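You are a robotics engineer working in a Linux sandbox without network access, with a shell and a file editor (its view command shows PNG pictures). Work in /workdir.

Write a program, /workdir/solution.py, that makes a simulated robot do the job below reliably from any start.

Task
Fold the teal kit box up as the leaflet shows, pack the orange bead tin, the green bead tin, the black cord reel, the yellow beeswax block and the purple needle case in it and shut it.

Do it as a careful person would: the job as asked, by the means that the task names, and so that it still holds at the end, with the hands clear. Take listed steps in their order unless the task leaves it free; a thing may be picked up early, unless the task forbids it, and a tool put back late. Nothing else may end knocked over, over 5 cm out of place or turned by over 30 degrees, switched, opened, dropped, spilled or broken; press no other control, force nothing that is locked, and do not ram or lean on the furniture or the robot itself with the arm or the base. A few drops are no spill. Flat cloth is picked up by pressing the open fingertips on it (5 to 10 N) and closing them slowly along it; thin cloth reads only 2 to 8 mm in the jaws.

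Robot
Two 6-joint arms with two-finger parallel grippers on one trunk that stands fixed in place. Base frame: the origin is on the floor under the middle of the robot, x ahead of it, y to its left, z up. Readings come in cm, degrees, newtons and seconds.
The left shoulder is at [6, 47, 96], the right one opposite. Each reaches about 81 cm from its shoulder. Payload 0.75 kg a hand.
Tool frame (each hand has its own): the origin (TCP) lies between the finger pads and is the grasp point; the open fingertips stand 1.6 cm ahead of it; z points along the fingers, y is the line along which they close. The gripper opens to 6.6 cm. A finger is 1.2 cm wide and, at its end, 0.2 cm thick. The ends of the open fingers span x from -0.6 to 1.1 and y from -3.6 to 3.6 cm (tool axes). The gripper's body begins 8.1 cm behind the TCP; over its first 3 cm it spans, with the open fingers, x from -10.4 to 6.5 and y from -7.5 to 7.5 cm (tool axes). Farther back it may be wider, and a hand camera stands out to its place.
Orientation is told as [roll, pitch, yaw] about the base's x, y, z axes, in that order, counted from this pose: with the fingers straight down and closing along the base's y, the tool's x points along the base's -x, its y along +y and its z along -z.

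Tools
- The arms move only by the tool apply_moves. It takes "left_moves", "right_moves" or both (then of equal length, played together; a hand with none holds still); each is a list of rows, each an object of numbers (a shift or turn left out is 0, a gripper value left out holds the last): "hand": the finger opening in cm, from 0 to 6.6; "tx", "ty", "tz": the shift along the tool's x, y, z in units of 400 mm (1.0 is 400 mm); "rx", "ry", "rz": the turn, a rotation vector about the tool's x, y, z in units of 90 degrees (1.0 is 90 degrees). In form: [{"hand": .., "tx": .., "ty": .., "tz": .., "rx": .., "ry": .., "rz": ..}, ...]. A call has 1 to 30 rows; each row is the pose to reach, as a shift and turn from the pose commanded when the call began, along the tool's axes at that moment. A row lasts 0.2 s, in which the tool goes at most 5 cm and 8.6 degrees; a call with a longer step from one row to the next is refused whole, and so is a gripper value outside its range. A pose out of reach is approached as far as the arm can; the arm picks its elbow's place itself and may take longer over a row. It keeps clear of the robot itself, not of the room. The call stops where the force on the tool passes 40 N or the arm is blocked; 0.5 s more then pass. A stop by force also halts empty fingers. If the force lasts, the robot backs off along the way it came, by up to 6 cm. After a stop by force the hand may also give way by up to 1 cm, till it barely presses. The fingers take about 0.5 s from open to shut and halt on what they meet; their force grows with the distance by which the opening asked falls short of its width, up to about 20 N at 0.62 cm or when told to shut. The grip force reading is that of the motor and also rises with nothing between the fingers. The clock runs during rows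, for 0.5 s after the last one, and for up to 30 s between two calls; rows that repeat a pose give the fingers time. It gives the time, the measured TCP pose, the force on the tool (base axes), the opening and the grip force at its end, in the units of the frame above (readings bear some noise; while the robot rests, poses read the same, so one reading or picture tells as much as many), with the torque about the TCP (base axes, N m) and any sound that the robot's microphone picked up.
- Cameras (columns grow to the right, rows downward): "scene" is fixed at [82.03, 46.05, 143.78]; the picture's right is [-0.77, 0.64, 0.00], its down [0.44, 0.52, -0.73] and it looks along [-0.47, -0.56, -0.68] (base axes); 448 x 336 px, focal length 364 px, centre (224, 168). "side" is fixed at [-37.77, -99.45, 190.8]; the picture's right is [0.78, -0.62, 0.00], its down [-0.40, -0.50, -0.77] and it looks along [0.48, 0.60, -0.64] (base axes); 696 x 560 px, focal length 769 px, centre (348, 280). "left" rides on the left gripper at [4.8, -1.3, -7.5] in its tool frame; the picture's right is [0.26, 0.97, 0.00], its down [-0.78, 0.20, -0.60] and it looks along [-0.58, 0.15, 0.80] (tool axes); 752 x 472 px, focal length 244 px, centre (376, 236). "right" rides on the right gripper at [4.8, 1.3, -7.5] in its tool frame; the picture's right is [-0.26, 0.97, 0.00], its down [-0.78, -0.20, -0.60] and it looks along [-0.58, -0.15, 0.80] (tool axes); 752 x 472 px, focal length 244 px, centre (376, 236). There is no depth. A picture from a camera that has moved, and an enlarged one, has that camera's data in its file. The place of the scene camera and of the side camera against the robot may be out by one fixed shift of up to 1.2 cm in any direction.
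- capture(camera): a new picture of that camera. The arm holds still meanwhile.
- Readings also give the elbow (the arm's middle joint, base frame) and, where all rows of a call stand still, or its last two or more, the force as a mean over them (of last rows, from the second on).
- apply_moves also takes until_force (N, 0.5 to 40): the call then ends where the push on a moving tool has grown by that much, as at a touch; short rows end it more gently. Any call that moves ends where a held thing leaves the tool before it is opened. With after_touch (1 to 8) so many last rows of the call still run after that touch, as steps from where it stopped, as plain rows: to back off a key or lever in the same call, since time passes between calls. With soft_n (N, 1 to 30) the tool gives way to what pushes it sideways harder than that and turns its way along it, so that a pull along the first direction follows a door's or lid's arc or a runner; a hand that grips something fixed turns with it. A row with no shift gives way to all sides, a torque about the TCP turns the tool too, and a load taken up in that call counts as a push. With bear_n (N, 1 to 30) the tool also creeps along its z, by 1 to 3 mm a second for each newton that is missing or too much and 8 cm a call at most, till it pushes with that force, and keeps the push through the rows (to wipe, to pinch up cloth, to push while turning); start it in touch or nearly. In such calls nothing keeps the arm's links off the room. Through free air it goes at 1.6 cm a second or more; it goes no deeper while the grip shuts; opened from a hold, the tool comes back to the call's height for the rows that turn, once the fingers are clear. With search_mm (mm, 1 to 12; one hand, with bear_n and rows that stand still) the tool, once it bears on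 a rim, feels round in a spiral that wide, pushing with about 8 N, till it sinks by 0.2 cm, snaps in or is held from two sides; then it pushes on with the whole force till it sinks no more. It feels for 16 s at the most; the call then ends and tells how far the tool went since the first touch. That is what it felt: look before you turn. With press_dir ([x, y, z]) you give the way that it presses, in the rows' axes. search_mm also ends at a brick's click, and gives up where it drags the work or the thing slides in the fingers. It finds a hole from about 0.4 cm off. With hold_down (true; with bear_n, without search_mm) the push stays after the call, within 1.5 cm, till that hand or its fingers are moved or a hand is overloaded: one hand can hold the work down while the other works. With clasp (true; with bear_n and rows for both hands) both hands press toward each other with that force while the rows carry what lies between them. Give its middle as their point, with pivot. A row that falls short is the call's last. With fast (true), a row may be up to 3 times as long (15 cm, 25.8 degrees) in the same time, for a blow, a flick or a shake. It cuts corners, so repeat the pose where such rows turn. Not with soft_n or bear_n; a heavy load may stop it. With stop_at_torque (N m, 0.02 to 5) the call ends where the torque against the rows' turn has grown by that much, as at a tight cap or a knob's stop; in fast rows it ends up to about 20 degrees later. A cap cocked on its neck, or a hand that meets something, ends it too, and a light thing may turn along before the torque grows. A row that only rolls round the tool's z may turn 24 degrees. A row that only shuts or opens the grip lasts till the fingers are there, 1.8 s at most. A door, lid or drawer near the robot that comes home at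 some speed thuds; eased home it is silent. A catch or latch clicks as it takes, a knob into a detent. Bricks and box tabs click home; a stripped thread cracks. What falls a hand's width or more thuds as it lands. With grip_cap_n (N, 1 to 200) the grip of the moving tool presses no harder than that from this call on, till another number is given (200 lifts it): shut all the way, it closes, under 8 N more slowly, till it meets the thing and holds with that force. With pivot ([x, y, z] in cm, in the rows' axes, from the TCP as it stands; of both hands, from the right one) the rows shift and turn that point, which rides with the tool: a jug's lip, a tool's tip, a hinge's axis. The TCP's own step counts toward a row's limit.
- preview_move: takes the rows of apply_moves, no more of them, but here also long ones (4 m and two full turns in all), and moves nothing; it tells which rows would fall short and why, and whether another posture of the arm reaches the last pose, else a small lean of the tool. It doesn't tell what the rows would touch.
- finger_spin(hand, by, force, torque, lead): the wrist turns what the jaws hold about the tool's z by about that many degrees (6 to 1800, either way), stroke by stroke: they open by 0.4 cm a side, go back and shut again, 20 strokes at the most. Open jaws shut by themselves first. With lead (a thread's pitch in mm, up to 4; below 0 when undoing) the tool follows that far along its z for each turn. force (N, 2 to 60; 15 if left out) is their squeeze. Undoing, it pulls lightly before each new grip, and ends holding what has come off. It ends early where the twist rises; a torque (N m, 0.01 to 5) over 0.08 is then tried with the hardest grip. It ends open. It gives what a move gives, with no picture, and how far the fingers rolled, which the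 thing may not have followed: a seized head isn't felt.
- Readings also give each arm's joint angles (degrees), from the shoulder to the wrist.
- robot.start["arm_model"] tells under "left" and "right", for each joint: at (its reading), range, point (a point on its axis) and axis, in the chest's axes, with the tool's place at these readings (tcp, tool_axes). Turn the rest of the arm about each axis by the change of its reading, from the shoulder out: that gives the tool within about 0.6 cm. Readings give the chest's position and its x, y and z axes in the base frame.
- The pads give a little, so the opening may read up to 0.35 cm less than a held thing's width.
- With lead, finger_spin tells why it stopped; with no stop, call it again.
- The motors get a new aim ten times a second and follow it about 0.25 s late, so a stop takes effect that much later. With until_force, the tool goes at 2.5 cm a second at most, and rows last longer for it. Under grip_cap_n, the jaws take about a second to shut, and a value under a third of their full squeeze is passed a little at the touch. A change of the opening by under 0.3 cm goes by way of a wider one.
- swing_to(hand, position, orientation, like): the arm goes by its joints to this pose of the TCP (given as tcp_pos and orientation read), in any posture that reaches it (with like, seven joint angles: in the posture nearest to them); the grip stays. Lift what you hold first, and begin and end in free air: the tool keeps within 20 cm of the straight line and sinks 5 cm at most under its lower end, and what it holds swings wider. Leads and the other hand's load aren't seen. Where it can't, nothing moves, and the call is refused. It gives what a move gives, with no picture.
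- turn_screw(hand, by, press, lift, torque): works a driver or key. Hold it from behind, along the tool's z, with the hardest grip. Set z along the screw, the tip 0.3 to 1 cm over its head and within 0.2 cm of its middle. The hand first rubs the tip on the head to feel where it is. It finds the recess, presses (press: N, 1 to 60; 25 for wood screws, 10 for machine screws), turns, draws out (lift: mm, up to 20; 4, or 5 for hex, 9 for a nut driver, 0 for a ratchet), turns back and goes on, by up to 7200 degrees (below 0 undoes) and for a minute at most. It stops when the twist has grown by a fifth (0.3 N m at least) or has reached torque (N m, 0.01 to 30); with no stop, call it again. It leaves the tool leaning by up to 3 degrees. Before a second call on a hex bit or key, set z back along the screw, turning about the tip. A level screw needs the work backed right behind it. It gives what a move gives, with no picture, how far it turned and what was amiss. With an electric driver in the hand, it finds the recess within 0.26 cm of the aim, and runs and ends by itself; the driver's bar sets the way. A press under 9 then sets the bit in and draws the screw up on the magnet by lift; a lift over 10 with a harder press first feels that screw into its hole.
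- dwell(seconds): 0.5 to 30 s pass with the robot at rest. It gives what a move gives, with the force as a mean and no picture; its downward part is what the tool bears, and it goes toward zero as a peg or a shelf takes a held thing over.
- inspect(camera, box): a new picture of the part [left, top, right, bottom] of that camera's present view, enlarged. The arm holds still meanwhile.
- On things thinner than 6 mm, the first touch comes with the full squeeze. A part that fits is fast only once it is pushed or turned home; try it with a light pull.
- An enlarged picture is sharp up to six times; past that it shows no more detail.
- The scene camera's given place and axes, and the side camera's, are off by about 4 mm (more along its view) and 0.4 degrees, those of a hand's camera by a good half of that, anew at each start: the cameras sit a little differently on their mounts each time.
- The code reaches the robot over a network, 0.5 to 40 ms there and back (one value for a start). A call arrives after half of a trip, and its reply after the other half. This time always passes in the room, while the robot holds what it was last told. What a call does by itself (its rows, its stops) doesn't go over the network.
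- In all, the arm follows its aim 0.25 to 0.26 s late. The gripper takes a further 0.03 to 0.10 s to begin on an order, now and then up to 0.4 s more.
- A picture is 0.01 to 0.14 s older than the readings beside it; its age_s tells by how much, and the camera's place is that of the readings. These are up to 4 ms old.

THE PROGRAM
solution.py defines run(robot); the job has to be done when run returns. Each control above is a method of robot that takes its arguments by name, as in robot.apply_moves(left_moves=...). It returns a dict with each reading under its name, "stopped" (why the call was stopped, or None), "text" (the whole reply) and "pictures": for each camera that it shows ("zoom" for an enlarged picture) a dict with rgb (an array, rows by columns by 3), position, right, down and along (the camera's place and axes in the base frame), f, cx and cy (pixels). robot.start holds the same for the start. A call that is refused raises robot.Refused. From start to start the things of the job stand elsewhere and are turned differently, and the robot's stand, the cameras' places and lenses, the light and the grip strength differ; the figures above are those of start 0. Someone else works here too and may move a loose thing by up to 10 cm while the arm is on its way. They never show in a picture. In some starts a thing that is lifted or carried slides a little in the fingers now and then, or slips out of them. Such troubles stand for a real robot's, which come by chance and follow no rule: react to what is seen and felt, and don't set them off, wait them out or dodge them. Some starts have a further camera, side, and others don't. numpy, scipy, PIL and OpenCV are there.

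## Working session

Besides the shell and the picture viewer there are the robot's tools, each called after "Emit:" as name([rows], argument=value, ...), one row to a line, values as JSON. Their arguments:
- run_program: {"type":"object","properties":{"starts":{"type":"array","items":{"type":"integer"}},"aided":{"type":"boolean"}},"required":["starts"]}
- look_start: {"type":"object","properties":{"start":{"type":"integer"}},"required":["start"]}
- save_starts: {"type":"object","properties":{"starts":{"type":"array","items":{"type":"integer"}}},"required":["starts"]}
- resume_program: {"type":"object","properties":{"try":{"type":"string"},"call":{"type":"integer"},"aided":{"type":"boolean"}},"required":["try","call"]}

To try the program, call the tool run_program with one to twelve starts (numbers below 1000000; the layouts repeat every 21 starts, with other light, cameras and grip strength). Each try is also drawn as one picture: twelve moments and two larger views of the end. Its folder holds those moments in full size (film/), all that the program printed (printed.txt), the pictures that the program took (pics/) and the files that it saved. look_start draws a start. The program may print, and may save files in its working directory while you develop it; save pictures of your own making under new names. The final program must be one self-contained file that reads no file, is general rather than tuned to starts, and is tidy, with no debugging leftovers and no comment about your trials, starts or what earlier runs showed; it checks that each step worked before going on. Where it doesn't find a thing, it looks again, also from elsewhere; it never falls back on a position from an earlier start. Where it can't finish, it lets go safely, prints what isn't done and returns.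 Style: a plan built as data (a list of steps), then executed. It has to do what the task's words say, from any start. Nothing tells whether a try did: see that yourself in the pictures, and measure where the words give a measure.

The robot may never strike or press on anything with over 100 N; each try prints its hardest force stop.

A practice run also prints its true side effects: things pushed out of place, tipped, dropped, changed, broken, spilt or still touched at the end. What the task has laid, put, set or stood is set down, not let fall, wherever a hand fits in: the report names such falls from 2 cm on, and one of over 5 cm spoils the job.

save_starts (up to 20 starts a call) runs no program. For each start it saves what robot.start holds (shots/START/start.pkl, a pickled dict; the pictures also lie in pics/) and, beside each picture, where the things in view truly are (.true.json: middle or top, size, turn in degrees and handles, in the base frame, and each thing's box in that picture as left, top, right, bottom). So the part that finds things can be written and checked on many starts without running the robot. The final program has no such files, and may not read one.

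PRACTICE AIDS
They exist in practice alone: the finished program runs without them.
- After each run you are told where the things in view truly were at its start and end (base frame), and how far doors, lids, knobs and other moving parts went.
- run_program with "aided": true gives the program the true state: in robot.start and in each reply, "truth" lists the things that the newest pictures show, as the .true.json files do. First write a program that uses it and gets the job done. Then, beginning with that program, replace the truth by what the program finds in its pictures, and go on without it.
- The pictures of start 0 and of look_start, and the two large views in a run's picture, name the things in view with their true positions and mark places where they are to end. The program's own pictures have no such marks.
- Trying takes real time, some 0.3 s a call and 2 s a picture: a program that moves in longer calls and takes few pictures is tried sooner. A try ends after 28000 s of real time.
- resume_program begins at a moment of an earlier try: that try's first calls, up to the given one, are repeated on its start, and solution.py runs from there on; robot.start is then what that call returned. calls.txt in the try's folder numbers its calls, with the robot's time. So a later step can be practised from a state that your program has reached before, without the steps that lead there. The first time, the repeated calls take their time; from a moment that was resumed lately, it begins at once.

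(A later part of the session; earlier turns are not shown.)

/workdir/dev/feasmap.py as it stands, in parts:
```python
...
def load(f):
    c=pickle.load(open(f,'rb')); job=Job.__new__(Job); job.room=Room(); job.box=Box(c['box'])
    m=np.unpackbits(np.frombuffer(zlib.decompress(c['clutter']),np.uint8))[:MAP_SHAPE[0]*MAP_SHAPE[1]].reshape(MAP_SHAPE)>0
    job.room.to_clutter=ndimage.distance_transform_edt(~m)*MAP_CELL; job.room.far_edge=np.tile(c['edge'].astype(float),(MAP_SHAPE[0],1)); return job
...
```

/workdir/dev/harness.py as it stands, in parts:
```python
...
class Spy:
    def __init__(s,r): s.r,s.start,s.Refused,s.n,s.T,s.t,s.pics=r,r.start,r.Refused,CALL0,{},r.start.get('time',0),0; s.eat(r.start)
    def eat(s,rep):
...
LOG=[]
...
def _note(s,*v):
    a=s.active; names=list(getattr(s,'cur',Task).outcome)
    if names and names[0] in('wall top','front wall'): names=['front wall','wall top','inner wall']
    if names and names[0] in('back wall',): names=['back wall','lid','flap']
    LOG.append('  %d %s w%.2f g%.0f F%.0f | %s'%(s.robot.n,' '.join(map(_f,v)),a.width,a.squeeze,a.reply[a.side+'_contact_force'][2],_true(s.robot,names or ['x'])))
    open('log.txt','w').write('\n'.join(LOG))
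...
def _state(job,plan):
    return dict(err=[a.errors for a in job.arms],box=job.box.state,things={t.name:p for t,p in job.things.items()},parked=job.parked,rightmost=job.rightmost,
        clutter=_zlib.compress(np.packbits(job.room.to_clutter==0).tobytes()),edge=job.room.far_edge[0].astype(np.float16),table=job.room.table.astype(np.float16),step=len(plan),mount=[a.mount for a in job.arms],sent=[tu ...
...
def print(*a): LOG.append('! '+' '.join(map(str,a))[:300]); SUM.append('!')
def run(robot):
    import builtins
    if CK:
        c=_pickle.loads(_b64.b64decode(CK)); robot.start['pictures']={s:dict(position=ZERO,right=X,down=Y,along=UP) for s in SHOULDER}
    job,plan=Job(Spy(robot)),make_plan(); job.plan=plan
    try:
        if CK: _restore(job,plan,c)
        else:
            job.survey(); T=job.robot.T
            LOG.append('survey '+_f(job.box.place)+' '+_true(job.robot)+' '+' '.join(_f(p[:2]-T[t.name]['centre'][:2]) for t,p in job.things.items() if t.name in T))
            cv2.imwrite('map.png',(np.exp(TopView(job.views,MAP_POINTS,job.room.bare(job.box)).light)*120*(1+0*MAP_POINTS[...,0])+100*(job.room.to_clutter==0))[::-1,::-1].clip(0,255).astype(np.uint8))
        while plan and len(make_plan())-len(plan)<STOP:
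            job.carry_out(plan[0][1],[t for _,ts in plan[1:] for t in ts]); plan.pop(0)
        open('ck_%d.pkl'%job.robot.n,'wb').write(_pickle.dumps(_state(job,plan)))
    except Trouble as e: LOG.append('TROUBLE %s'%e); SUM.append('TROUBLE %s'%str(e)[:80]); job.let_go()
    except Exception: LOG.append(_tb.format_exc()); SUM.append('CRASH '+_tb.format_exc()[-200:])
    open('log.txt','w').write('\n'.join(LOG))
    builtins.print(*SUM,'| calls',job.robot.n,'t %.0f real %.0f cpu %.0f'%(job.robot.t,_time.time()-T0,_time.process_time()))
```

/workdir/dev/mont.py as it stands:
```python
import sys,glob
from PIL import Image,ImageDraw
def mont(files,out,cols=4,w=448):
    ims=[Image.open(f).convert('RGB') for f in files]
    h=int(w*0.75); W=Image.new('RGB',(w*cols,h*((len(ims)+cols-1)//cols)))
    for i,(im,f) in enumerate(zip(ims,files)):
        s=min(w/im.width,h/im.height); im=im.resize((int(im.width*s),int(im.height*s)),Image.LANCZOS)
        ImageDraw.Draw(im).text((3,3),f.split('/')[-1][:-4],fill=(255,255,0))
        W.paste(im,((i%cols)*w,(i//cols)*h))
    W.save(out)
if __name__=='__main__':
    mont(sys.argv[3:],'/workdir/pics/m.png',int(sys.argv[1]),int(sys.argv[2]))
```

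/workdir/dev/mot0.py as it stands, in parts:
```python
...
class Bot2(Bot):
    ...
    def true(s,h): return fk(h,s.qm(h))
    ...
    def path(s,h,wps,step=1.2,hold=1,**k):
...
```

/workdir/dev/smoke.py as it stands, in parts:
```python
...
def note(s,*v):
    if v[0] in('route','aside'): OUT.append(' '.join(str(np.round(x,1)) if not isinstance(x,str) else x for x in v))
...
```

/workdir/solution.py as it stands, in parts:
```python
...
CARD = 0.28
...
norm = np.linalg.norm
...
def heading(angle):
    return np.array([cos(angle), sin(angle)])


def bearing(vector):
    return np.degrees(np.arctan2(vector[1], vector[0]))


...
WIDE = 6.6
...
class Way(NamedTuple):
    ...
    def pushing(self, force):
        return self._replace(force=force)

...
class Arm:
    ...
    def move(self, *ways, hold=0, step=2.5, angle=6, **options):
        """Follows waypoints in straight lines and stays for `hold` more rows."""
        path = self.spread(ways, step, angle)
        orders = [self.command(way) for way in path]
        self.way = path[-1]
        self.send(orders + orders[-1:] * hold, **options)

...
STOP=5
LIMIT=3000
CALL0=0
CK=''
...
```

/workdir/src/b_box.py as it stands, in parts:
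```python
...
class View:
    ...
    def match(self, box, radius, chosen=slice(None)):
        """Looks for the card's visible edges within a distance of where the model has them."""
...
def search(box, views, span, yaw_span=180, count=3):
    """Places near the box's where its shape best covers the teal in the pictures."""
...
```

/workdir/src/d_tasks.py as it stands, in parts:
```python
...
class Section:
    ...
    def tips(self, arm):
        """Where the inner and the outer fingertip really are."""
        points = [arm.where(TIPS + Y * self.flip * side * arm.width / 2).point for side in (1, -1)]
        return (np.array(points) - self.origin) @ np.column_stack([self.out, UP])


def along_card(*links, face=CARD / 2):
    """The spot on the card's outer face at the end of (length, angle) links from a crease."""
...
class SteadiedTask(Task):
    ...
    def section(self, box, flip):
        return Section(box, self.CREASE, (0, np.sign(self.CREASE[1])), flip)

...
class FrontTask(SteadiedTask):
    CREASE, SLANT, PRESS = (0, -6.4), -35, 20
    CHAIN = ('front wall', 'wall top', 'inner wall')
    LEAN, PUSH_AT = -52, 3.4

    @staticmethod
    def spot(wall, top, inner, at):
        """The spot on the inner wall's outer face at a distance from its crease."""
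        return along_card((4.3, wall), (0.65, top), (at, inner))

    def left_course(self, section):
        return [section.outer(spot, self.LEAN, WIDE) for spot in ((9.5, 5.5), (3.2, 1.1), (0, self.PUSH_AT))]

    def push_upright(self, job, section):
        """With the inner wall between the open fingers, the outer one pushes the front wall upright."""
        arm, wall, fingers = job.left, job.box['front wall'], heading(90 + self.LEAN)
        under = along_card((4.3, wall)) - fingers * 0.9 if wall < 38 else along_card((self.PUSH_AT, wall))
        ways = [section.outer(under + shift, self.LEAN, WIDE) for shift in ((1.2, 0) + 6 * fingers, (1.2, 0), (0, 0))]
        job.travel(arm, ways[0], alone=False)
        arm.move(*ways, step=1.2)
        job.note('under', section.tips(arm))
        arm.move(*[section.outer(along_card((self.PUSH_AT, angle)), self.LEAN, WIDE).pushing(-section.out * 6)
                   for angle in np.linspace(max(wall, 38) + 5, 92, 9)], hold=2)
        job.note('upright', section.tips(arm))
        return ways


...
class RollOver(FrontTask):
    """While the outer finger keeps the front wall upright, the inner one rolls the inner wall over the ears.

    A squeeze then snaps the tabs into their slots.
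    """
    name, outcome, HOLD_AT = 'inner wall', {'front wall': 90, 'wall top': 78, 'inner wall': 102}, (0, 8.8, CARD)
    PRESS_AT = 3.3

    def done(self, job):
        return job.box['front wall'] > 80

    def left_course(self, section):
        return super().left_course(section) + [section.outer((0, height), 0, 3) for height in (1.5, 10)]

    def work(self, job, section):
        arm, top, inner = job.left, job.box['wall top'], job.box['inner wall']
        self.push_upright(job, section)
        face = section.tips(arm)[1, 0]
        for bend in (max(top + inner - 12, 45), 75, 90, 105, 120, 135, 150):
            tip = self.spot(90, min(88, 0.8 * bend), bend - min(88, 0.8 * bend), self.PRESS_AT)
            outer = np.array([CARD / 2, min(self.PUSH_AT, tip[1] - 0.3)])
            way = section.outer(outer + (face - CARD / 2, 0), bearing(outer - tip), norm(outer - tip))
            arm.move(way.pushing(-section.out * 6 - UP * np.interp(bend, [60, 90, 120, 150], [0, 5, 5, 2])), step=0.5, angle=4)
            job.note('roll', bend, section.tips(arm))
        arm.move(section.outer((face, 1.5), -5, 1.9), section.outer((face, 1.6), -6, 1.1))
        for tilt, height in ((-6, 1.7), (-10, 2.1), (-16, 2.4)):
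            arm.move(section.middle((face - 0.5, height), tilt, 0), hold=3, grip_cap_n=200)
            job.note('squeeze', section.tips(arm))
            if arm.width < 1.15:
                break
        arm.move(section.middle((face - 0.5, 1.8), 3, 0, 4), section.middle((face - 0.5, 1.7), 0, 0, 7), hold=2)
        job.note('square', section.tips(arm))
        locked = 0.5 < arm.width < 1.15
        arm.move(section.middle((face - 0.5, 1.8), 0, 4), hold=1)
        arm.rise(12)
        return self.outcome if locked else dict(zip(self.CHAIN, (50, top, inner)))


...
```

```bash
cd /workdir && cat > dev/ckmap.py <<'E'
#!/usr/bin/env python3
"""ckmap.py TRY: checkpoints with the call numbers of calls.txt"""
import sys,re
t=sys.argv[1]; calls=[l.split() for l in open(f'/workdir/runs/{t}/calls.txt') if l[0].isdigit()]
L=open(f'/workdir/runs/{t}/log.txt').read().split('\n'); last=''
for l in L:
    if l.startswith('= tru'): last=l[6:]
    m=re.match(r'# (.*) call (\d+) t=(\d+)',l)
    if m and (len(sys.argv)<3 or re.search(sys.argv[2],m[1])):
        n,T=int(m[2]),float(m[3]); c=[int(c[0]) for c in calls if abs(float(c[1])-T)<1.2 and c[3] in('inspect','capture')]
        print(m[1],'ck',n,'call',c[-1] if c else None,last)
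print('end',calls[-1],last)
E
for s in 0 1 3 9; do echo $s; python3 dev/ckmap.py 083_start$s 'front wall|inner'; done
```

```text
0
front wall ck 292 call 292 WT56 IW9 LS90 LF78 LB87 RS79 RF75 RB86 @35.8,9.0,180 t0
front wall ck 308 call 308 FW29 WT57 IW9 LS80 LF78 LB87 RS74 RF75 RB85 @35.9,9.3,178 t0
inner wall ck 320 call 320 FW28 WT57 IW9 LS80 LF78 LB87 RS73 RF75 RB85 @36.0,9.5,178 t0
inner wall ck 348 call 348 FW73 WT57 IW9 LS62 LF92 LB87 RS63 RF92 RB85 @36.5,9.6,178 t0
inner wall ck 377 call 377 FW80 WT74 IW9 LS8 LF105 LB87 RS8 RF105 RB85 @36.9,9.8,179 t0
end ['405', '743.8', 's', 'inspect'] FW88 WT62 IW3 LS8 LF89 LB87 RS8 RF90 RB85 @37.2,9.9,179 t0
1
front wall ck 295 call 295 WT20 IW49 LS88 LF76 LB83 RS80 RF73 RB86 @38.0,14.2,131 t0
front wall ck 323 call 323 FW26 WT20 IW49 LS83 LF77 LB84 RS79 RF74 RB87 @40.1,12.0,140 t0
inner wall ck 340 call 340 FW52 WT19 IW49 LS80 LF79 LB84 RS76 RF76 RB87 @40.1,12.0,140 t0
inner wall ck 360 call 360 FW50 WT19 IW49 LS80 LF79 LB84 RS84 RF82 RB87 @42.2,12.3,140 t0
inner wall ck 372 call 372 FW50 WT19 IW49 LS80 LF79 LB84 RS84 RF82 RB87 @42.3,12.4,140 t0
inner wall ck 401 call 401 FW52 WT15 IW35 LS80 LF80 LB83 RS79 RF79 RB86 @41.9,11.5,141 t0
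end ['421', '776.6', 's', 'apply_moves'] FW52 WT20 IW47 LS79 LF79 LB83 RS76 RF76 RB86 @42.1,11.7,140 t0
3
front wall ck 288 call 287 WT15 IW50 LS78 LF73 LB85 RS81 RF74 RB88 @34.0,16.0,179 t0
front wall ck 299 call 298 WT15 IW50 LS76 LF73 LB85 RS79 RF74 RB88 @34.0,16.3,178 t0
front wall ck 313 call 312 WT14 IW50 LS76 LF73 LB85 RS79 RF74 RB88 @34.0,16.5,178 t0
front wall ck 329 call 328 FW31 WT15 IW50 LS74 LF74 LB85 RS77 RF74 RB88 @34.1,16.8,178 t0
front wall ck 346 call 345 FW23 WT15 IW50 LS81 LF74 LB85 RS76 RF74 RB88 @34.2,16.7,179 t0
inner wall ck 362 call 361 FW53 WT14 IW50 LS75 LF76 LB85 RS75 RF76 RB88 @34.3,16.7,178 t0
inner wall ck 379 call 378 FW52 WT14 IW50 LS82 LF81 LB85 RS75 RF76 RB88 @34.6,15.9,-180 t0
inner wall ck 400 call 399 FW53 WT15 IW50 LS80 LF80 LB85 RS79 RF80 RB88 @34.6,16.1,-180 t0
inner wall ck 422 call 421 FW53 WT14 IW54 LS82 LF82 LB85 RS83 RF82 RB88 @34.7,16.3,-180 t0
end ['434', '751.5', 's', 'apply_moves'] FW53 WT14 IW54 LS82 LF82 LB85 RS83 RF82 RB88 @35.0,16.4,-180 t0
9
front wall ck 302 call 302 FW1 WT22 IW45 LS81 LF77 LB86 RS78 RF77 RB87 @37.3,13.4,141 t0
front wall ck 315 call 315 WT22 IW45 LS79 LF77 LB86 RS77 RF77 RB87 @37.5,13.6,141 t0
front wall ck 334 call 334 FW28 WT22 IW45 LS77 LF78 LB86 RS76 RF78 RB87 @37.5,13.7,141 t0
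front wall ck 348 call 348 FW27 WT22 IW45 LS77 LF78 LB86 RS76 RF78 RB87 @37.7,13.8,142 t0
inner wall ck 361 call 361 FW52 WT20 IW44 LS76 LF78 LB86 RS76 RF78 RB86 @37.7,13.8,142 t0
inner wall ck 379 call 379 FW51 WT20 IW44 LS81 LF80 LB86 RS76 RF78 RB86 @34.7,18.1,-179 t0
inner wall ck 400 call 400 FW53 WT16 IW48 LS80 LF80 LB86 RS80 RF80 RB86 @34.8,18.3,-179 t0
inner wall ck 428 call 428 FW53 WT12 IW27 LS78 LF78 LB86 RS79 RF79 RB86 @35.5,16.8,-179 t0
end ['450', '874.3', 's', 'apply_moves'] FW51 WT12 IW27 LS81 LF80 LB86 RS79 RF78 RB86 @35.0,18.2,-179 t0
```

```bash
cd /workdir && grep -h -B1 -A4 "swept" runs/083_start0/log.txt | grep -v "look\|^= est\|end" | cut -c1-120 | head -24; grep -h "turned\|stroke" runs/083_start0/log.txt | cut -c1-120
```

```text
  199 down [-0.43,0.49,-0.02] w6.44 g0 F16 | LF-20 @42.7,15.2,48 t0
  200 swept w0.70 g1 F25 | LF143 @42.7,15.2,49 t0
= tru LS82 LF79 LB-20 RS83 RF-18 RB-18 @42.4,15.1,48 t0
--
  209 down [-0.52,0.51,-0.21] w6.44 g0 F14 | RF-18 @42.0,15.4,48 t0
  210 swept w0.66 g2 F25 | RF140 @42.0,15.4,48 t0
  STOP stopped in row 4 (left hand): the force on the tool passed its limit at 46 N (the readings are from after the sto
! right front ear: stopped in row 4 (left hand): the force on the tool passed its limit at 46 N (the readings are from a
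--
  218 down [-0.18,0.08,0.01] w6.61 g0 F18 | LB-20 @42.1,17.3,52 t0
  219 swept w0.94 g7 F35 | LB148 @41.7,17.5,51 t0
= tru LS78 LF78 LB87 RS78 RF75 RB-18 @41.7,17.5,51 t0
--
  228 down [-0.15,0.05,-0.02] w6.61 g0 F17 | RB-18 @41.7,17.5,51 t0
  229 swept w0.91 g6 F32 | RB146 @41.3,17.9,52 t0
= tru LS78 LF78 LB87 RS79 RF75 RB86 @41.3,17.9,52 t0
  92 turned [[-2.64,2.09],[-2.48,2.23]] w0.21 g20 F9 | LS132 @44.3,12.6,47 t0
  104 stroke 2.44 [[-4.52,0.35],[-2.82,1.57]] w2.10 g0 F20 | LS137 @44.0,13.5,48 t0
  115 stroke 2.84 [[-5.13,0.51],[-2.68,1.87]] w2.80 g5 F18 | LS147 @44.4,14.6,48 t0
  164 stroke 2.84 [[-4.91,0.42],[-2.49,1.75]] w2.76 g5 F19 | LS146 @43.2,14.9,48 t0
  176 turned [[-2.51,2.06],[-2.35,2.2]] w0.21 g21 F10 | RS132 @43.2,14.6,48 t0
  189 stroke 2.33 [[-4.18,0.31],[-2.49,1.61]] w2.13 g4 F22 | RS149 @42.9,15.2,49 t0
  287 turned [[-1.91,2.3],[-1.76,2.44]] w0.21 g20 F7 | FW-0 WT111 IW21 @35.7,8.9,-179 t0
```

```bash
cd /workdir && cat > mk.py <<'E'
#!/usr/bin/env python3
"""mk.py final | mk.py STOP [LIMIT] [try:ck ...]"""
import sys,glob,base64,py_compile,os,time,re
os.chdir('/workdir'); s=''.join(open(f).read() for f in sorted(glob.glob('src/*.py')))
if sys.argv[1]!='final':
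    a=sys.argv[1:]; cks={}
    for item in a[2:]:
        t,n=item.split(':'); log=open(f'runs/{t}/log.txt').read()
        T=float(re.search(rf'^# .* call {n} t=(\d+)',log,re.M)[1])
        calls=[l.split() for l in open(f'runs/{t}/calls.txt') if l[0].isdigit()]
        c=[int(c[0]) for c in calls if abs(float(c[1])-T)<1.2 and c[3] in('inspect','capture')]
        cks[T]=(c[-1],base64.b64encode(open(f'runs/{t}/ck_{n}.pkl','rb').read()).decode()); print(t,'call',c[-1])
    s+=f'\nSTOP={a[0]}\nLIMIT={a[1] if len(a)>1 else 3000}\nCKS={cks!r}\n'+open('dev/harness.py').read()
    if os.path.exists('dev/extra.py'): s+=open('dev/extra.py').read()
open('solution.py','w').write(s); py_compile.compile('solution.py',doraise=True); print(time.strftime('%H:%M'),len(s.splitlines()))
E
python3 - <<'E'
import re
p='/workdir/dev/harness.py'; s=open(p).read()
s=s.replace("r,r.start,r.Refused,CALL0,{}","r,r.start,r.Refused,CALL0[0],{}").replace("LOG=[]\n","LOG=[]; CALL0=[0]\n",1)
s=s.replace("""    if CK:
        c=_pickle""","""    CK=None
    if robot.start.get('time',0)>5:
        CALL0[0],CK=CKS[min(CKS,key=lambda T:abs(T-robot.start['time']))]
        c=_pickle""")
s=s.replace("names=['front wall','wall top','inner wall']","names=['front wall','wall top','inner wall','left side','right side','left front ear','right front ear']")
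s=s.replace("""        open('ck_%d.pkl'%job.robot.n,'wb').write(_pickle.dumps(_state(job,plan)))
""","""        open('ck_%d.pkl'%job.robot.n,'wb').write(_pickle.dumps(_state(job,plan))); LOG.append('# fin call %d t=%.0f'%(job.robot.n,job.robot.t))
""")
s=s.replace("a.reply[a.side+'_contact_force'][2],_true","a.reply[a.side+'_contact_force'][2],a.reply[('left','right')[a.side=='left']+'_contact_force'][2],_true").replace("g%.0f F%.0f |","g%.0f F%.0f/%.0f |")
open(p,'w').write(s)
p='/workdir/src/d_tasks.py'; s=open(p).read()
s=s.replace("CREASE, SLANT, PRESS = (0, -6.4), -35, 20","CREASE, SLANT, PRESS = (0, -6.4), -35, 12")
s=s.replace("""        arm.move(*[section.outer(along_card((self.PUSH_AT, angle)), self.LEAN, WIDE).pushing(-section.out * 6)
                   for angle in np.linspace(max(wall, 38) + 5, 92, 9)], hold=2)
        job.note('upright', section.tips(arm))
""","""        arm.move(*[section.outer(along_card((self.PUSH_AT, angle)), self.LEAN, WIDE).pushing(-section.out * (angle - 30) / 15)
                   for angle in np.linspace(max(wall, 38) + 5, 90, 9)], hold=2)
        job.note('upright', section.tips(arm))
""")
a=s.index("    name, outcome, HOLD_AT = 'inner wall'"); b=s.index("        arm.move(section.outer((face, 1.5), -5, 1.9)")
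s=s[:a]+'''    name, outcome, HOLD_AT = 'inner wall', {'front wall': 90, 'wall top': 78, 'inner wall': 102}, (0, 4.5, CARD)
    HINGE, PRESS_AT = np.array([-0.45, 4.75]), 3.0

    def done(self, job):
        return job.box['front wall'] > 80

    def left_course(self, section):
        return super().left_course(section) + [section.outer((0, height), 0, 3) for height in (1.5, 10)]

    def astride(self, section, direction, press):
        inner = self.HINGE + self.PRESS_AT * heading(direction)
        outer = np.array([0.05, np.interp(direction, [160, 195, 235], [3.3, 2.2, 1.7])])
        return section.inner(inner, min(-8, bearing(outer - inner)), norm(outer - inner), press)

    def work(self, job, section):
        arm, top, inner = job.left, job.box['wall top'], job.box['inner wall']
        self.push_upright(job, section)
        face, press = 0.05, 5
        arm.move(self.astride(section, 160, 1).pushing(-section.out * 3), step=0.6, angle=4, hold=1)
        for _ in range(14):
            direction = bearing(section.tips(arm)[0] - self.HINGE) % 360
            job.note('roll', direction, press, section.tips(arm))
            if direction > 225:
                break
            arm.move(self.astride(section, direction + 13, press), step=0.5, angle=4, hold=1)
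            press = min(20, press + 3 * (bearing(section.tips(arm)[0] - self.HINGE) % 360 < direction + 8))
'''+s[b:]
open(p,'w').write(s)
E
cat > dev/extra.py <<'E'
RollOver.tries=1
E
./mk.py 5 1500 083_start3:379 083_start9:379 083_start0:308 && python3 dev/smoke.py runs/082_start4/ck_41.pkl 2>&1 | tail -20
```

```text
083_start3 call 378
083_start9 call 379
083_start0 call 308
02:23 1997
runs/082_start4/ck_41.pkl [  39.   37. -134.] right side|right side|right side|right side|route [  42.   26. -130.] 4.7 5.8 1|left side|left side|left side|left side|left front ear|right front ear|left back ear|right back ear|route [ 42.  26. -40.] 3.2 12.0 1|wall top|wall top|route [ 40.  12. 140.] 2.5 82.5 1|aside yellow beeswax block|aside orange bead tin|aside green bead tin|front wall|front wall|inner wall|route [ 58.  30. 100.] 3.0 14.6 1|left wing|left wing|left wing|left wing|right wing|right wing|right wing|right wing|flap|flap|route [ 36.  12. -10.] 2.7 20.2 1|back wall|yellow beeswax block|purple needle case|orange bead tin|green bead tin|black cord reel|lid {} {'front wall': 4.3, 'inner wall': 3.1, 'back wall': 6.8, 'lid': 1.7} calls 614 t 1233 cpu 16 
```

Emit:
resume_program(try="083_start3", call=378, aided=true)

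```text
start 3: the program ran to its end; ended at 725 s after 32 calls; force stops 10, the hardest at 52 N; side effects: none; picture: runs/084_start3/film.png
truly, at the start (base frame, cm): teal kit box middle [35.6, 11.0, 74.1], turned -89.0 degrees; orange bead tin middle [34.8, -16.9, 75.0], turned -18.0 degrees; teal kit box inside top [35.8, 11.0, 74.3], turned -89.0 degrees; green bead tin middle [42.7, -15.4, 75.0], turned -104.0 degrees; black cord reel middle [27.5, -23.8, 75.1], turned -6.0 degrees; yellow beeswax block middle [47.7, -5.3, 74.9], turned -157.0 degrees; purple needle case middle [58.3, -11.0, 74.8], turned -4.0 degrees; teal kit box right side middle [35.8, 0.2, 74.1], turned to 0.0 degrees (shut 90.0, open 0.0); teal kit box front wall middle [27.1, 10.8, 74.1], turned to -0.0 degrees (shut 90.0, open 0.0); teal kit box wall top middle [24.6, 10.8, 74.1], turned to -0.0 degrees (shut 90.0, open 0.0); teal kit box right front ear middle [27.1, 0.0, 74.1], turned to -0.0 degrees (shut 90.0, open 0.0); teal kit box back wall middle [44.2, 11.2, 74.1], turned to -0.0 degrees (shut 90.0, open 0.0); teal kit box inner wall middle [22.1, 10.7, 74.1], turned to 0.0 degrees (shut 90.0, open 0.0); teal kit box right back ear middle [44.3, 0.4, 74.1], turned to 0.0 degrees (shut 90.0, open 0.0); teal kit box left side middle [35.4, 21.8, 74.1], turned to 0.0 degrees (shut 90.0, open 0.0); teal kit box left front ear middle [26.7, 21.6, 74.1], turned to -0.0 degrees (shut 90.0, open 0.0)
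truly, at the end (base frame, cm): teal kit box middle [44.2, 19.9, 74.2], turned -92.0 degrees; orange bead tin middle [34.8, -16.9, 75.0], turned -18.0 degrees; teal kit box inside top [44.4, 19.9, 74.3], turned -92.0 degrees; green bead tin middle [42.7, -15.4, 75.0], turned -104.0 degrees; black cord reel middle [27.5, -23.8, 75.1], turned -6.0 degrees; yellow beeswax block middle [48.4, -24.1, 74.9], turned -135.0 degrees; purple needle case middle [58.3, -11.0, 74.8], turned -4.0 degrees; teal kit box inner wall middle [30.7, 20.4, 74.2], turned to -0.5 degrees (shut 90.0, open 0.0); teal kit box wall top middle [33.1, 20.3, 74.2], turned to 0.5 degrees (shut 90.0, open 0.0); teal kit box front wall middle [35.6, 20.2, 74.2], turned to 0.0 degrees (shut 90.0, open 0.0); teal kit box left front ear middle [35.8, 30.4, 75.7], turned to 0.9 degrees (shut 90.0, open 0.0); teal kit box right front ear middle [35.0, 9.7, 75.1], turned to -1.5 degrees (shut 90.0, open 0.0); teal kit box right side middle [43.8, 9.3, 75.2], turned to 27.6 degrees (shut 90.0, open 0.0); teal kit box left side middle [44.6, 30.1, 75.6], turned to 43.5 degrees (shut 90.0, open 0.0); teal kit box back wall middle [52.8, 19.5, 74.2], turned to 0.0 degrees (shut 90.0, open 0.0); teal kit box right back ear middle [52.3, 9.0, 75.2], turned to 0.5 degrees (shut 90.0, open 0.0)
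truly, parts that move: teal kit box right side turns from 90 (shut) to 0 (open) degrees: 0 at the start, 0 to 89.4 on the way, 27.6 at the end; teal kit box front wall turns from 90 (shut) to 0 (open) degrees: -0 at the start, -0.6 to 4.2 on the way, 0 at the end; teal kit box wall top turns from 90 (shut) to 0 (open) degrees: -0 at the start, -0.1 to 1.7 on the way, 0.5 at the end; teal kit box right front ear turns from 90 (shut) to 0 (open) degrees: -0 at the start, -2.4 to 0.7 on the way, -1.5 at the end; teal kit box back wall turns from 90 (shut) to 0 (open) degrees: -0 at the start, -4.4 to 2.3 on the way, 0 at the end; teal kit box inner wall turns from 90 (shut) to 0 (open) degrees: 0 at the start, -0.5 to 0.4 on the way, -0.5 at the end; teal kit box right back ear turns from 90 (shut) to 0 (open) degrees: 0 at the start, 0 to 0.7 on the way, 0.5 at the end; teal kit box left side turns from 90 (shut) to 0 (open) degrees: 0 at the start, 0 to 149.9 on the way, 43.5 at the end
IW23 TROUBLE the box can't be made out | calls 410 t 725 real 708 cpu 20
```

```bash
cd /workdir; ls -t runs | head -2; d=$(ls -t runs | head -1); grep -v " end \| look " runs/$d/log.txt | cut -c1-160
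```

```text
084_start3
083_start2
# inner wall call 378 t=661
  388 under [[-1.76,7.58],[2.31,2.38]] w6.60 g0 F2/18 | FW0 WT0 IW-0 LS44 LF1 RS26 RF-2 @44.4,19.9,-94 t0
  389 upright [[-4.41,8.86],[-0.37,3.64]] w6.60 g0 F-5/18 | FW0 WT0 IW-0 LS44 LF1 RS27 RF-2 @44.4,19.9,-94 t0
  390 roll 161.15 5 [[-3.63,5.84],[-0.36,3.38]] w4.09 g0 F-3/18 | FW-0 WT0 IW-0 LS44 LF1 RS28 RF-2 @44.4,19.9,-93 t0
  391 roll 198.21 5 [[-2.83,3.97],[0.66,1.85]] w4.09 g0 F2/18 | FW-0 WT0 IW-0 LS44 LF1 RS28 RF-2 @44.4,19.9,-93 t0
  392 roll 233.24 5 [[-2.39,2.16],[0.71,1.02]] w3.30 g0 F2/18 | FW-0 WT0 IW-0 LS44 LF1 RS28 RF-2 @44.4,19.9,-93 t0
  394 squeeze [[-0.51,1.83],[-0.51,1.83]] w0.00 g15 F-4/18 | FW-0 WT0 IW-0 LS44 LF1 RS28 RF-2 @44.4,20.0,-93 t0
  395 square [[-0.06,0.81],[-0.06,0.81]] w0.00 g16 F1/19 | FW-0 WT0 IW-0 LS44 LF1 RS28 RF-2 @44.4,20.0,-93 t0
= est FW47 WT45 IW23 LS82 LF82 LB86 RS76 RF77 RB89 @35.1,16.0,-180
= tru LS44 LB-5 RS28 RF-2 @44.2,19.9,-92 t0
TROUBLE the box can't be made out
```

```bash
cd /workdir && paste <(cut -c1-40 runs/083_start3/calls.txt) <(cut -c1-60 runs/084_start3/calls.txt) | awk 'NR%25==1' | head -20; wc -l runs/084_start3/calls.txt; grep -v " end \| look " runs/083_start3/log.txt | head -30 | cut -c1-130
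```

```text
1 1.7 s swing_to	1 1.7 s swing_to
26 29.9 s swing_to	26 29.8 s swing_to
51 57.0 s apply_moves	51 56.9 s apply_moves
76 101.7 s apply_moves	76 101.8 s apply_moves
101 152.6 s apply_moves	101 149.5 s apply_moves
126 191.7 s apply_moves	126 188.6 s apply_moves
151 234.8 s inspect	151 232.1 s inspect
176 290.4 s inspect	176 286.8 s inspect
201 351.1 s apply_moves	201 347.0 s apply_moves
226 404.2 s swing_to	226 400.6 s swing_to
251 445.6 s apply_moves	251 441.6 s apply_moves
276 491.7 s swing_to	276 486.6 s swing_to
301 534.8 s apply_moves	301 529.3 s apply_moves
326 574.2 s swing_to	326 567.5 s swing_to
351 610.3 s apply_moves	351 604.3 s apply_moves
376 667.7 s swing_to	376 659.5 s swing_to
401 704.7 s swing_to	401 696.0 s inspect
426 740.5 s apply_moves	
410 runs/084_start3/calls.txt
survey [36.02,11.06,-88.8]  @35.6,11.0,-89 t0 [0.38,0.29] [-0.06,1.32] [0.48,-0.23] [0.59,-0.23] [0.35,0.2]
# left side call 43 t=44
  51 level 0.11 [[-2.45,0.05],[4.15,-0.1]] w6.60 g0 F21 | LS0 @35.6,11.0,-89 t0
  52 level 0.05 [[-2.42,0.02],[4.14,-0.2]] w6.56 g0 F25 | LS0 @35.6,11.0,-89 t0
  53 shut [[-2.4,0.03],[4.11,-0.19]] w6.51 g12 F16 | LS0 @35.6,11.0,-89 t0
  54 tilt [[-1.13,0.1],[0.59,0.55]] w1.78 g1 F21 | LS1 @35.3,12.2,-89 t0
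  56 level 0.00 [[-0.97,0.04],[5.62,-0.22]] w6.60 g0 F22 | LS1 @35.3,12.4,-90 t0
  57 shut [[-0.65,0.04],[5.57,-0.22]] w6.23 g11 F18 | LS1 @35.3,12.4,-90 t0
  58 tilt [[1.1,0.18],[3.96,2.95]] w3.98 g10 F28 | LS47 @35.4,12.1,-89 t0
= est LS17 @35.8,12.4,-90
= tru LS17 @35.4,12.4,-90 t0
# left side call 64 t=79
  72 level 0.08 [[-2.5,0.04],[4.1,-0.14]] w6.60 g0 F20 | LS17 @35.4,12.4,-90 t0
  73 level 0.03 [[-2.51,0.04],[4.04,-0.19]] w6.56 g0 F22 | LS17 @35.4,12.4,-90 t0
  74 shut [[-2.5,0.05],[3.95,-0.18]] w6.45 g13 F18 | LS17 @35.4,12.4,-90 t0
  75 tilt [[-0.6,0.18],[2.06,2.79]] w3.72 g12 F29 | LS66 @35.4,11.8,-90 t0
= est LS32 @35.9,12.4,-90
= tru LS32 @35.5,12.5,-90 t0
# left side call 79 t=104
  82 scoop [[-0.97,1.95],[2.74,0.46]] w4.00 g0 F2 | LS32 @35.5,12.3,-90 t0
  83 grip [[1.36,1.76],[2.07,1.46]] w0.77 g17 F0 | LS42 @35.5,12.0,-91 t0
  84 turned [[-1.8,1.83],[-1.64,1.98]] w0.22 g20 F7 | LS132 @35.3,12.4,-90 t0
= est LS67 @35.6,12.3,-91
= tru LS68 @35.5,12.4,-91 t0
# left side call 89 t=123
  94 shut [[-4.08,0.05],[1.15,0.1]] w5.24 g1 F18 | LS76 @35.4,12.7,-91 t0
  STOP stopped in row 30 (left hand): the held thing left the tool; the commanded pose is now the measured one
  96 stroke 2.34 [[-3.4,0.18],[-1.78,1.5]] w2.09 g2 F20 | LS146 @35.4,12.7,-91 t0
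= est LS82 @35.7,12.4,-90
= tru LS82 LF-8 LB-8 @35.5,12.6,-91 t0
```

```bash
cd /workdir && python3 - <<'E'
import json,glob
for n in range(20):
    T={}
    for f in glob.glob(f'shots/{n}/pics/*.true.json'):
        for t in json.load(open(f))['things']: T[t['name']]=t
    b=T['teal kit box']; 
    o=[k for k in T if not k.startswith('teal')]
    print(n,'box %.0f,%.0f,%.0f'%(*b['centre'][:2],b['yaw']),' '.join('%s(%.0f,%.0f)'%(k.split()[0][:3],*T[k].get('centre',T[k].get('top'))[:2]) for k in sorted(o)))
E
python3 dev/mont.py 3 440 runs/083_start{0,1,2,3,4,9}/map.png
```

```text
0 box 38,0,14 bla(53,-14) gre(33,-22) ora(43,-22) pur(60,-14) yel(51,-21)
1 box 32,10,-104 bla(32,-19) gre(55,-7) ora(30,-10) pur(53,-18) yel(44,-15)
2 box 55,20,-4 bla(40,3) gre(54,-4) ora(29,12) pur(43,-4) yel(34,-3)
3 box 36,11,-89 bla(28,-24) gre(43,-15) ora(35,-17) pur(58,-11) yel(48,-5)
4 box 38,36,-134 bla(48,-4) gre(28,10) ora(30,1) pur(55,-0) yel(39,3)
5 box 32,9,-62 bla(30,-15) gre(37,-10) ora(37,-17) pur(52,-7) yel(44,-10)
6 box 31,17,-77 bla(35,-2) gre(58,-7) ora(27,-3) pur(50,-6) yel(49,1)
7 box 50,28,75 bla(39,2) gre(57,-3) ora(44,11) pur(30,1) yel(42,-4)
8 box 45,17,-168 bla(48,-15) gre(36,-14) ora(42,-20) pur(56,-15) yel(28,-17)
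9 box 38,7,-82 bla(47,-21) gre(28,-14) ora(39,-20) pur(38,-12) yel(52,-11)
10 box 43,25,-87 bla(33,2) gre(40,7) ora(45,-0) pur(61,4) yel(53,6)
11 box 46,23,6 bla(38,-2) gre(29,6) ora(31,-8) pur(52,-5) yel(45,2)
12 box 44,23,78 bla(38,-5) gre(54,2) ora(27,4) pur(38,2) yel(51,-4)
13 box 29,27,-111 bla(54,2) gre(38,2) ora(31,3) pur(27,8) yel(34,-5)
14 box 34,12,-104 bla(28,-6) gre(55,-18) ora(36,-17) pur(48,-21) yel(27,-20)
15 box 41,19,-87 bla(57,4) gre(28,-3) ora(48,-1) pur(46,-10) yel(27,5)
16 box 34,27,-93 bla(30,-6) gre(50,-5) ora(36,-2) pur(43,-2) yel(34,9)
17 box 37,19,-72 bla(38,-10) gre(56,2) ora(35,1) pur(48,-5) yel(29,-7)
18 box 45,15,-7 bla(47,-6) gre(39,-6) ora(31,-3) pur(54,-7) yel(62,6)
19 box 53,17,3 bla(31,-6) gre(51,-15) ora(40,-2) pur(54,-6) yel(32,-16)
```

View /workdir/pics/m.png

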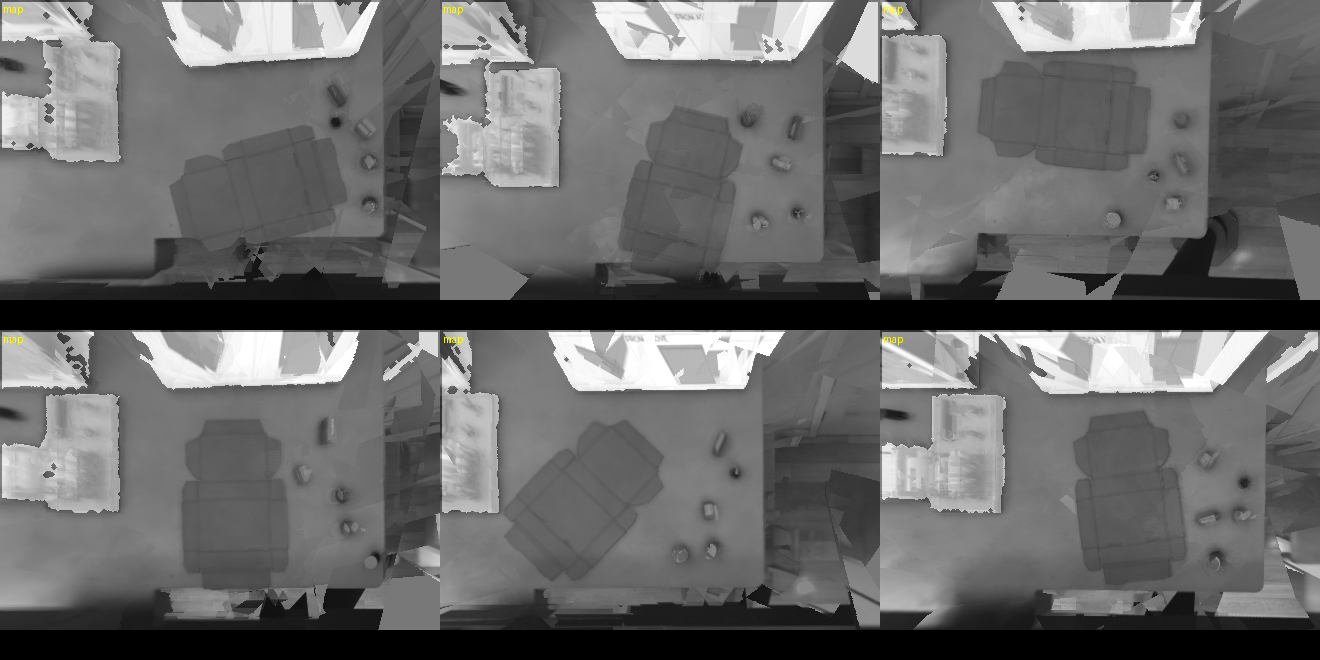

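```bash
cd /workdir && cat dev/smoke.py; grep -n "aside\|route\|measured\|carry\|^#\|^!" runs/083_start4/log.txt | sed -n '/wall top/,$p' | cut -c1-170 | head -40; ls runs/083_start4/*.pkl | tr '\n' ' '
```

```text
"""smoke.py ck.pkl... : kinematic mock, every task succeeds"""
import sys,glob,pickle,zlib,time,traceback
exec(''.join(open(f).read() for f in sorted(glob.glob('/workdir/src/*.py'))))
START=pickle.load(open('/workdir/shots/0/start.pkl','rb'))
def _b(x,y,z): return np.mgrid[x[0]:x[1]:7j,y[0]:y[1]:11j,z[0]:z[1]:7j].reshape(3,-1).T
HP=np.concatenate([_b((-2.7,1.9),(-7.6,7.6),(-9.9,-7.1)),_b((1.9,6.6),(-3.3,3.3),(-10,-6.8)),_b((-11.9,-2.7),(-2.7,2.7),(-13.6,-9.2)),_b((-4.3,2.5),(-3.5,3.5),(-23,-9.9)),_b((-1,1),(-4,4),(-7,1.6))])
class Mock:
    class Refused(Exception): pass
    def __init__(s):
        s.start=START; s.rep={k:v for k,v in START.items() if k!='pictures'}; s.rep['stopped']=None; s.n=0; s.t=0; s.held=0.2
        s.pose={h:(np.array(START[h+'_tcp_pos']),Rotation.from_euler('xyz',START[h+'_orientation'],degrees=True).as_matrix()@FINGERS_DOWN) for h in SHOULDER}
    def out(s):
        s.n+=1
        for h,(p,R) in s.pose.items(): s.rep[h+'_tcp_pos']=p.tolist(); s.rep[h+'_orientation']=Rotation.from_matrix(R@FINGERS_DOWN).as_euler('xyz',degrees=True).tolist()
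        return dict(s.rep)
    def swing_to(s,hand,position,orientation,like):
        s.pose[hand]=np.array(position),Rotation.from_euler('xyz',orientation,degrees=True).as_matrix()@FINGERS_DOWN; s.t+=2; return s.out()
    def dwell(s,seconds): s.t+=seconds; return s.out()
    def apply_moves(s,**k):
        for h in SHOULDER:
            rows=k.get(h+'_moves')
            if rows:
                assert len(rows)<=30; p,R=s.pose[h]; s.t+=.5+.2*len(rows)
                for r in rows:
                    assert np.isfinite(list(r.values())).all()
                    s.pose[h]=p+R@[r['tx'],r['ty'],r['tz']]*40,R@turn(np.array([r['rx'],r['ry'],r['rz']])*90)
                    if 'hand' in r: s.rep[h+'_gripper_width']=r['hand'] or s.held
                    room=J.room.leeway(h,*s.pose[h])[0]
                    if isinstance(J.cur,SteadiedTask):
                        a,b=[p_+HP@R_.T for p_,R_ in s.pose.values()]; d=KDTree(a).query(b)[0].min(); GAP[J.cur.name]=round(min(GAP.get(J.cur.name,99),float(d)),1)
                    if room<WORST.get(J.cur.name,(9,))[0]: WORST[J.cur.name]=(round(float(room),1),h)
        return s.out()
def look(s,expected=None,arm=None):
    s.box=s.box.folded({**(expected or {})}); s.robot.t+=4
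    lo=Lookouts(s.left,s.room,s.box,[s.box.origin],(30,37),(0,17,32)); s.visit(lo,-lo.effort-lo.sights[:,2]); s.left.move(s.left.way.opened(WIDE))
Job.look=look; Job.shoot=lambda s,a,p=None:None; Job.spot=lambda s,t,v:True
measure_thing=lambda thing,view,near,bare:(setattr(J.robot,'held',thing.width),J.things[thing].copy())[1]
def note(s,*v):
    if v[0] in('route','aside'): OUT.append(' '.join(str(np.round(x,1)) if not isinstance(x,str) else x for x in v))
Job.note=note
_att=Job.attempt
def att(s,tasks):
    s.cur=tasks[0]; s.robot.held=.9 if isinstance(s.cur,RollOver) else .2; _att(s,tasks); OUT.append(tasks[0].name)
Job.attempt=att
for f in sys.argv[1:]:
    c=pickle.load(open(f,'rb')); WORST={}; GAP={}; OUT=[]; J=job=Job(Mock()); plan=make_plan(); t0=time.time()
    job.box=Box(c['box']); job.things={t:c['things'][t.name] for t in THINGS}; job.rightmost=c['rightmost']
    m=np.unpackbits(np.frombuffer(zlib.decompress(c['clutter']),np.uint8))[:MAP_SHAPE[0]*MAP_SHAPE[1]].reshape(MAP_SHAPE)>0
    job.room.to_clutter=ndimage.distance_transform_edt(~m)*MAP_CELL; job.room.far_edge=np.tile(c['edge'].astype(float),(MAP_SHAPE[0],1)); job.room.table=c['table'].astype(float)
    del plan[:len(plan)-c['step']]
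    try:
        while plan: job.carry_out(plan[0][1],[t for _,ts in plan[1:] for t in ts]); plan.pop(0)
    except Exception: OUT.append(traceback.format_exc()[-600:])
    print(f,np.round(c['box'][:3]),'|'.join(OUT),{k:v for k,v in WORST.items() if v[0]<0},GAP,'calls',job.robot.n,'t %.0f cpu %.0f'%(job.robot.t,time.time()-t0),'\n')
112:# wall top call 206 t=416
113:  206 route [42.0,26.0,-40.0] 3.22 11.95 1 w6.35 g0 F1 | FW0 WT-0 IW-0 @37.9,26.3,-132 t0
125:# wall top call 235 t=467
133:# wall top call 251 t=494
141:# front wall call 261 t=513
142:  261 route [34.0,14.0,-180.0] 2.47 90.86 1 w6.59 g0 F-2 | FW-0 WT33 IW36 @41.3,27.5,-40 t0
143:  261 aside yellow beeswax block w6.59 g0 F-2 | FW-0 WT33 IW36 @41.3,27.5,-40 t0
144:  264 measured right [39.55,3.19,1.42] [39.87,2.74,5.71] [59.0,-4.06,45.0] w6.59 g0 F1 | FW-0 WT33 IW36 @41.3,27.5,-40 t0
145:  267 carry 2.74 w2.74 g10 F3 | FW-0 WT33 IW36 @41.3,27.5,-40 t0
146:  268 carry 2.74 w2.74 g10 F-6 | FW-0 WT33 IW36 @41.3,27.5,-40 t0
147:  269 carry 2.74 w2.74 g10 F2 | FW-0 WT33 IW36 @41.3,27.5,-40 t0
148:  277 aside orange bead tin w6.59 g0 F-5 | FW-0 WT33 IW36 @41.3,27.5,-40 t0
149:  277 aside green bead tin w6.59 g0 F-5 | FW-0 WT33 IW36 @41.3,27.5,-40 t0
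152:  290 aside orange bead tin w6.57 g0 F0 | FW0 WT33 IW36 @33.6,13.7,180 t0
153:  292 measured left [30.15,1.4,-76.83] None [49.0,10.94,-60.0] w6.57 g0 F1 | FW0 WT33 IW36 @33.6,13.7,180 t0
156:! front wall: stopped in row 6 (right hand): the force on the tool passed its limit at 40 N (the readings are from after the stop); the commanded pose is now the meas
162:# front wall call 314 t=591
164:! front wall: stopped in row 6 (right hand): the force on the tool passed its limit at 40 N (the readings are from after the stop); the commanded pose is now the meas
170:# front wall call 324 t=606
171:  324 aside green bead tin w6.57 g0 F2 | FW0 WT33 IW36 @33.6,14.2,-180 t0
172:  326 measured left [28.65,9.6,52.17] None [49.0,5.94,-210.0] w6.57 g0 F3 | FW0 WT33 IW36 @33.6,14.2,-180 t0
175:! front wall: stopped in row 6 (right hand): the force on the tool passed its limit at 40 N (the readings are from after the stop); the commanded pose is now the meas
181:# front wall call 344 t=630
182:  344 aside orange bead tin w6.57 g0 F1 | FW0 WT33 IW36 @33.6,14.3,179 t0
183:  344 aside green bead tin w6.57 g0 F1 | FW0 WT33 IW36 @33.6,14.3,179 t0
186:! front wall: stopped in row 6 (right hand): the force on the tool passed its limit at 40 N (the readings are from after the stop); the commanded pose is now the meas
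193:# front wall call 357 t=649
194:  357 aside orange bead tin w6.57 g0 F3 | FW0 WT33 IW36 @33.6,14.5,180 t0
195:  357 aside green bead tin w6.57 g0 F3 | FW0 WT33 IW36 @33.6,14.5,180 t0
198:! front wall: stopped (right hand): the force on the tool passed its limit at 40 N (the readings are from after the stop); the commanded pose is now the measured one
204:# front wall call 372 t=670
205:  372 aside orange bead tin w6.57 g0 F0 | FW0 WT33 IW36 @33.6,14.8,179 t0
206:  372 aside green bead tin w6.57 g0 F0 | FW0 WT33 IW36 @33.6,14.8,179 t0
209:! front wall: stopped in row 6 (right hand): the force on the tool passed its limit at 40 N (the readings are from after the stop); the commanded pose is now the meas
runs/083_start4/ck_128.pkl runs/083_start4/ck_138.pkl runs/083_start4/ck_149.pkl runs/083_start4/ck_158.pkl runs/083_start4/ck_167.pkl runs/083_start4/ck_177.pkl runs/083_start4/ck_185.pkl runs/083_start4/ck_195.pkl runs/083_start4/ck_206.pkl runs/083_start4/ck_235.pkl runs/083_start4/ck_251.pkl runs/083_start4/ck_261.pkl runs/083_start4/ck_314.pkl runs/083_start4/ck_324.pkl runs/083_start4/ck_344.pkl runs/083_start4/ck_357.pkl runs/083_start4/ck_372.pkl runs/083_start4/ck_41.pkl runs/083_start4/ck_62.pkl runs/083_start4/ck_72.pkl runs/083_start4/ck_83.pkl runs/083_start4/ck_95.pkl 
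```

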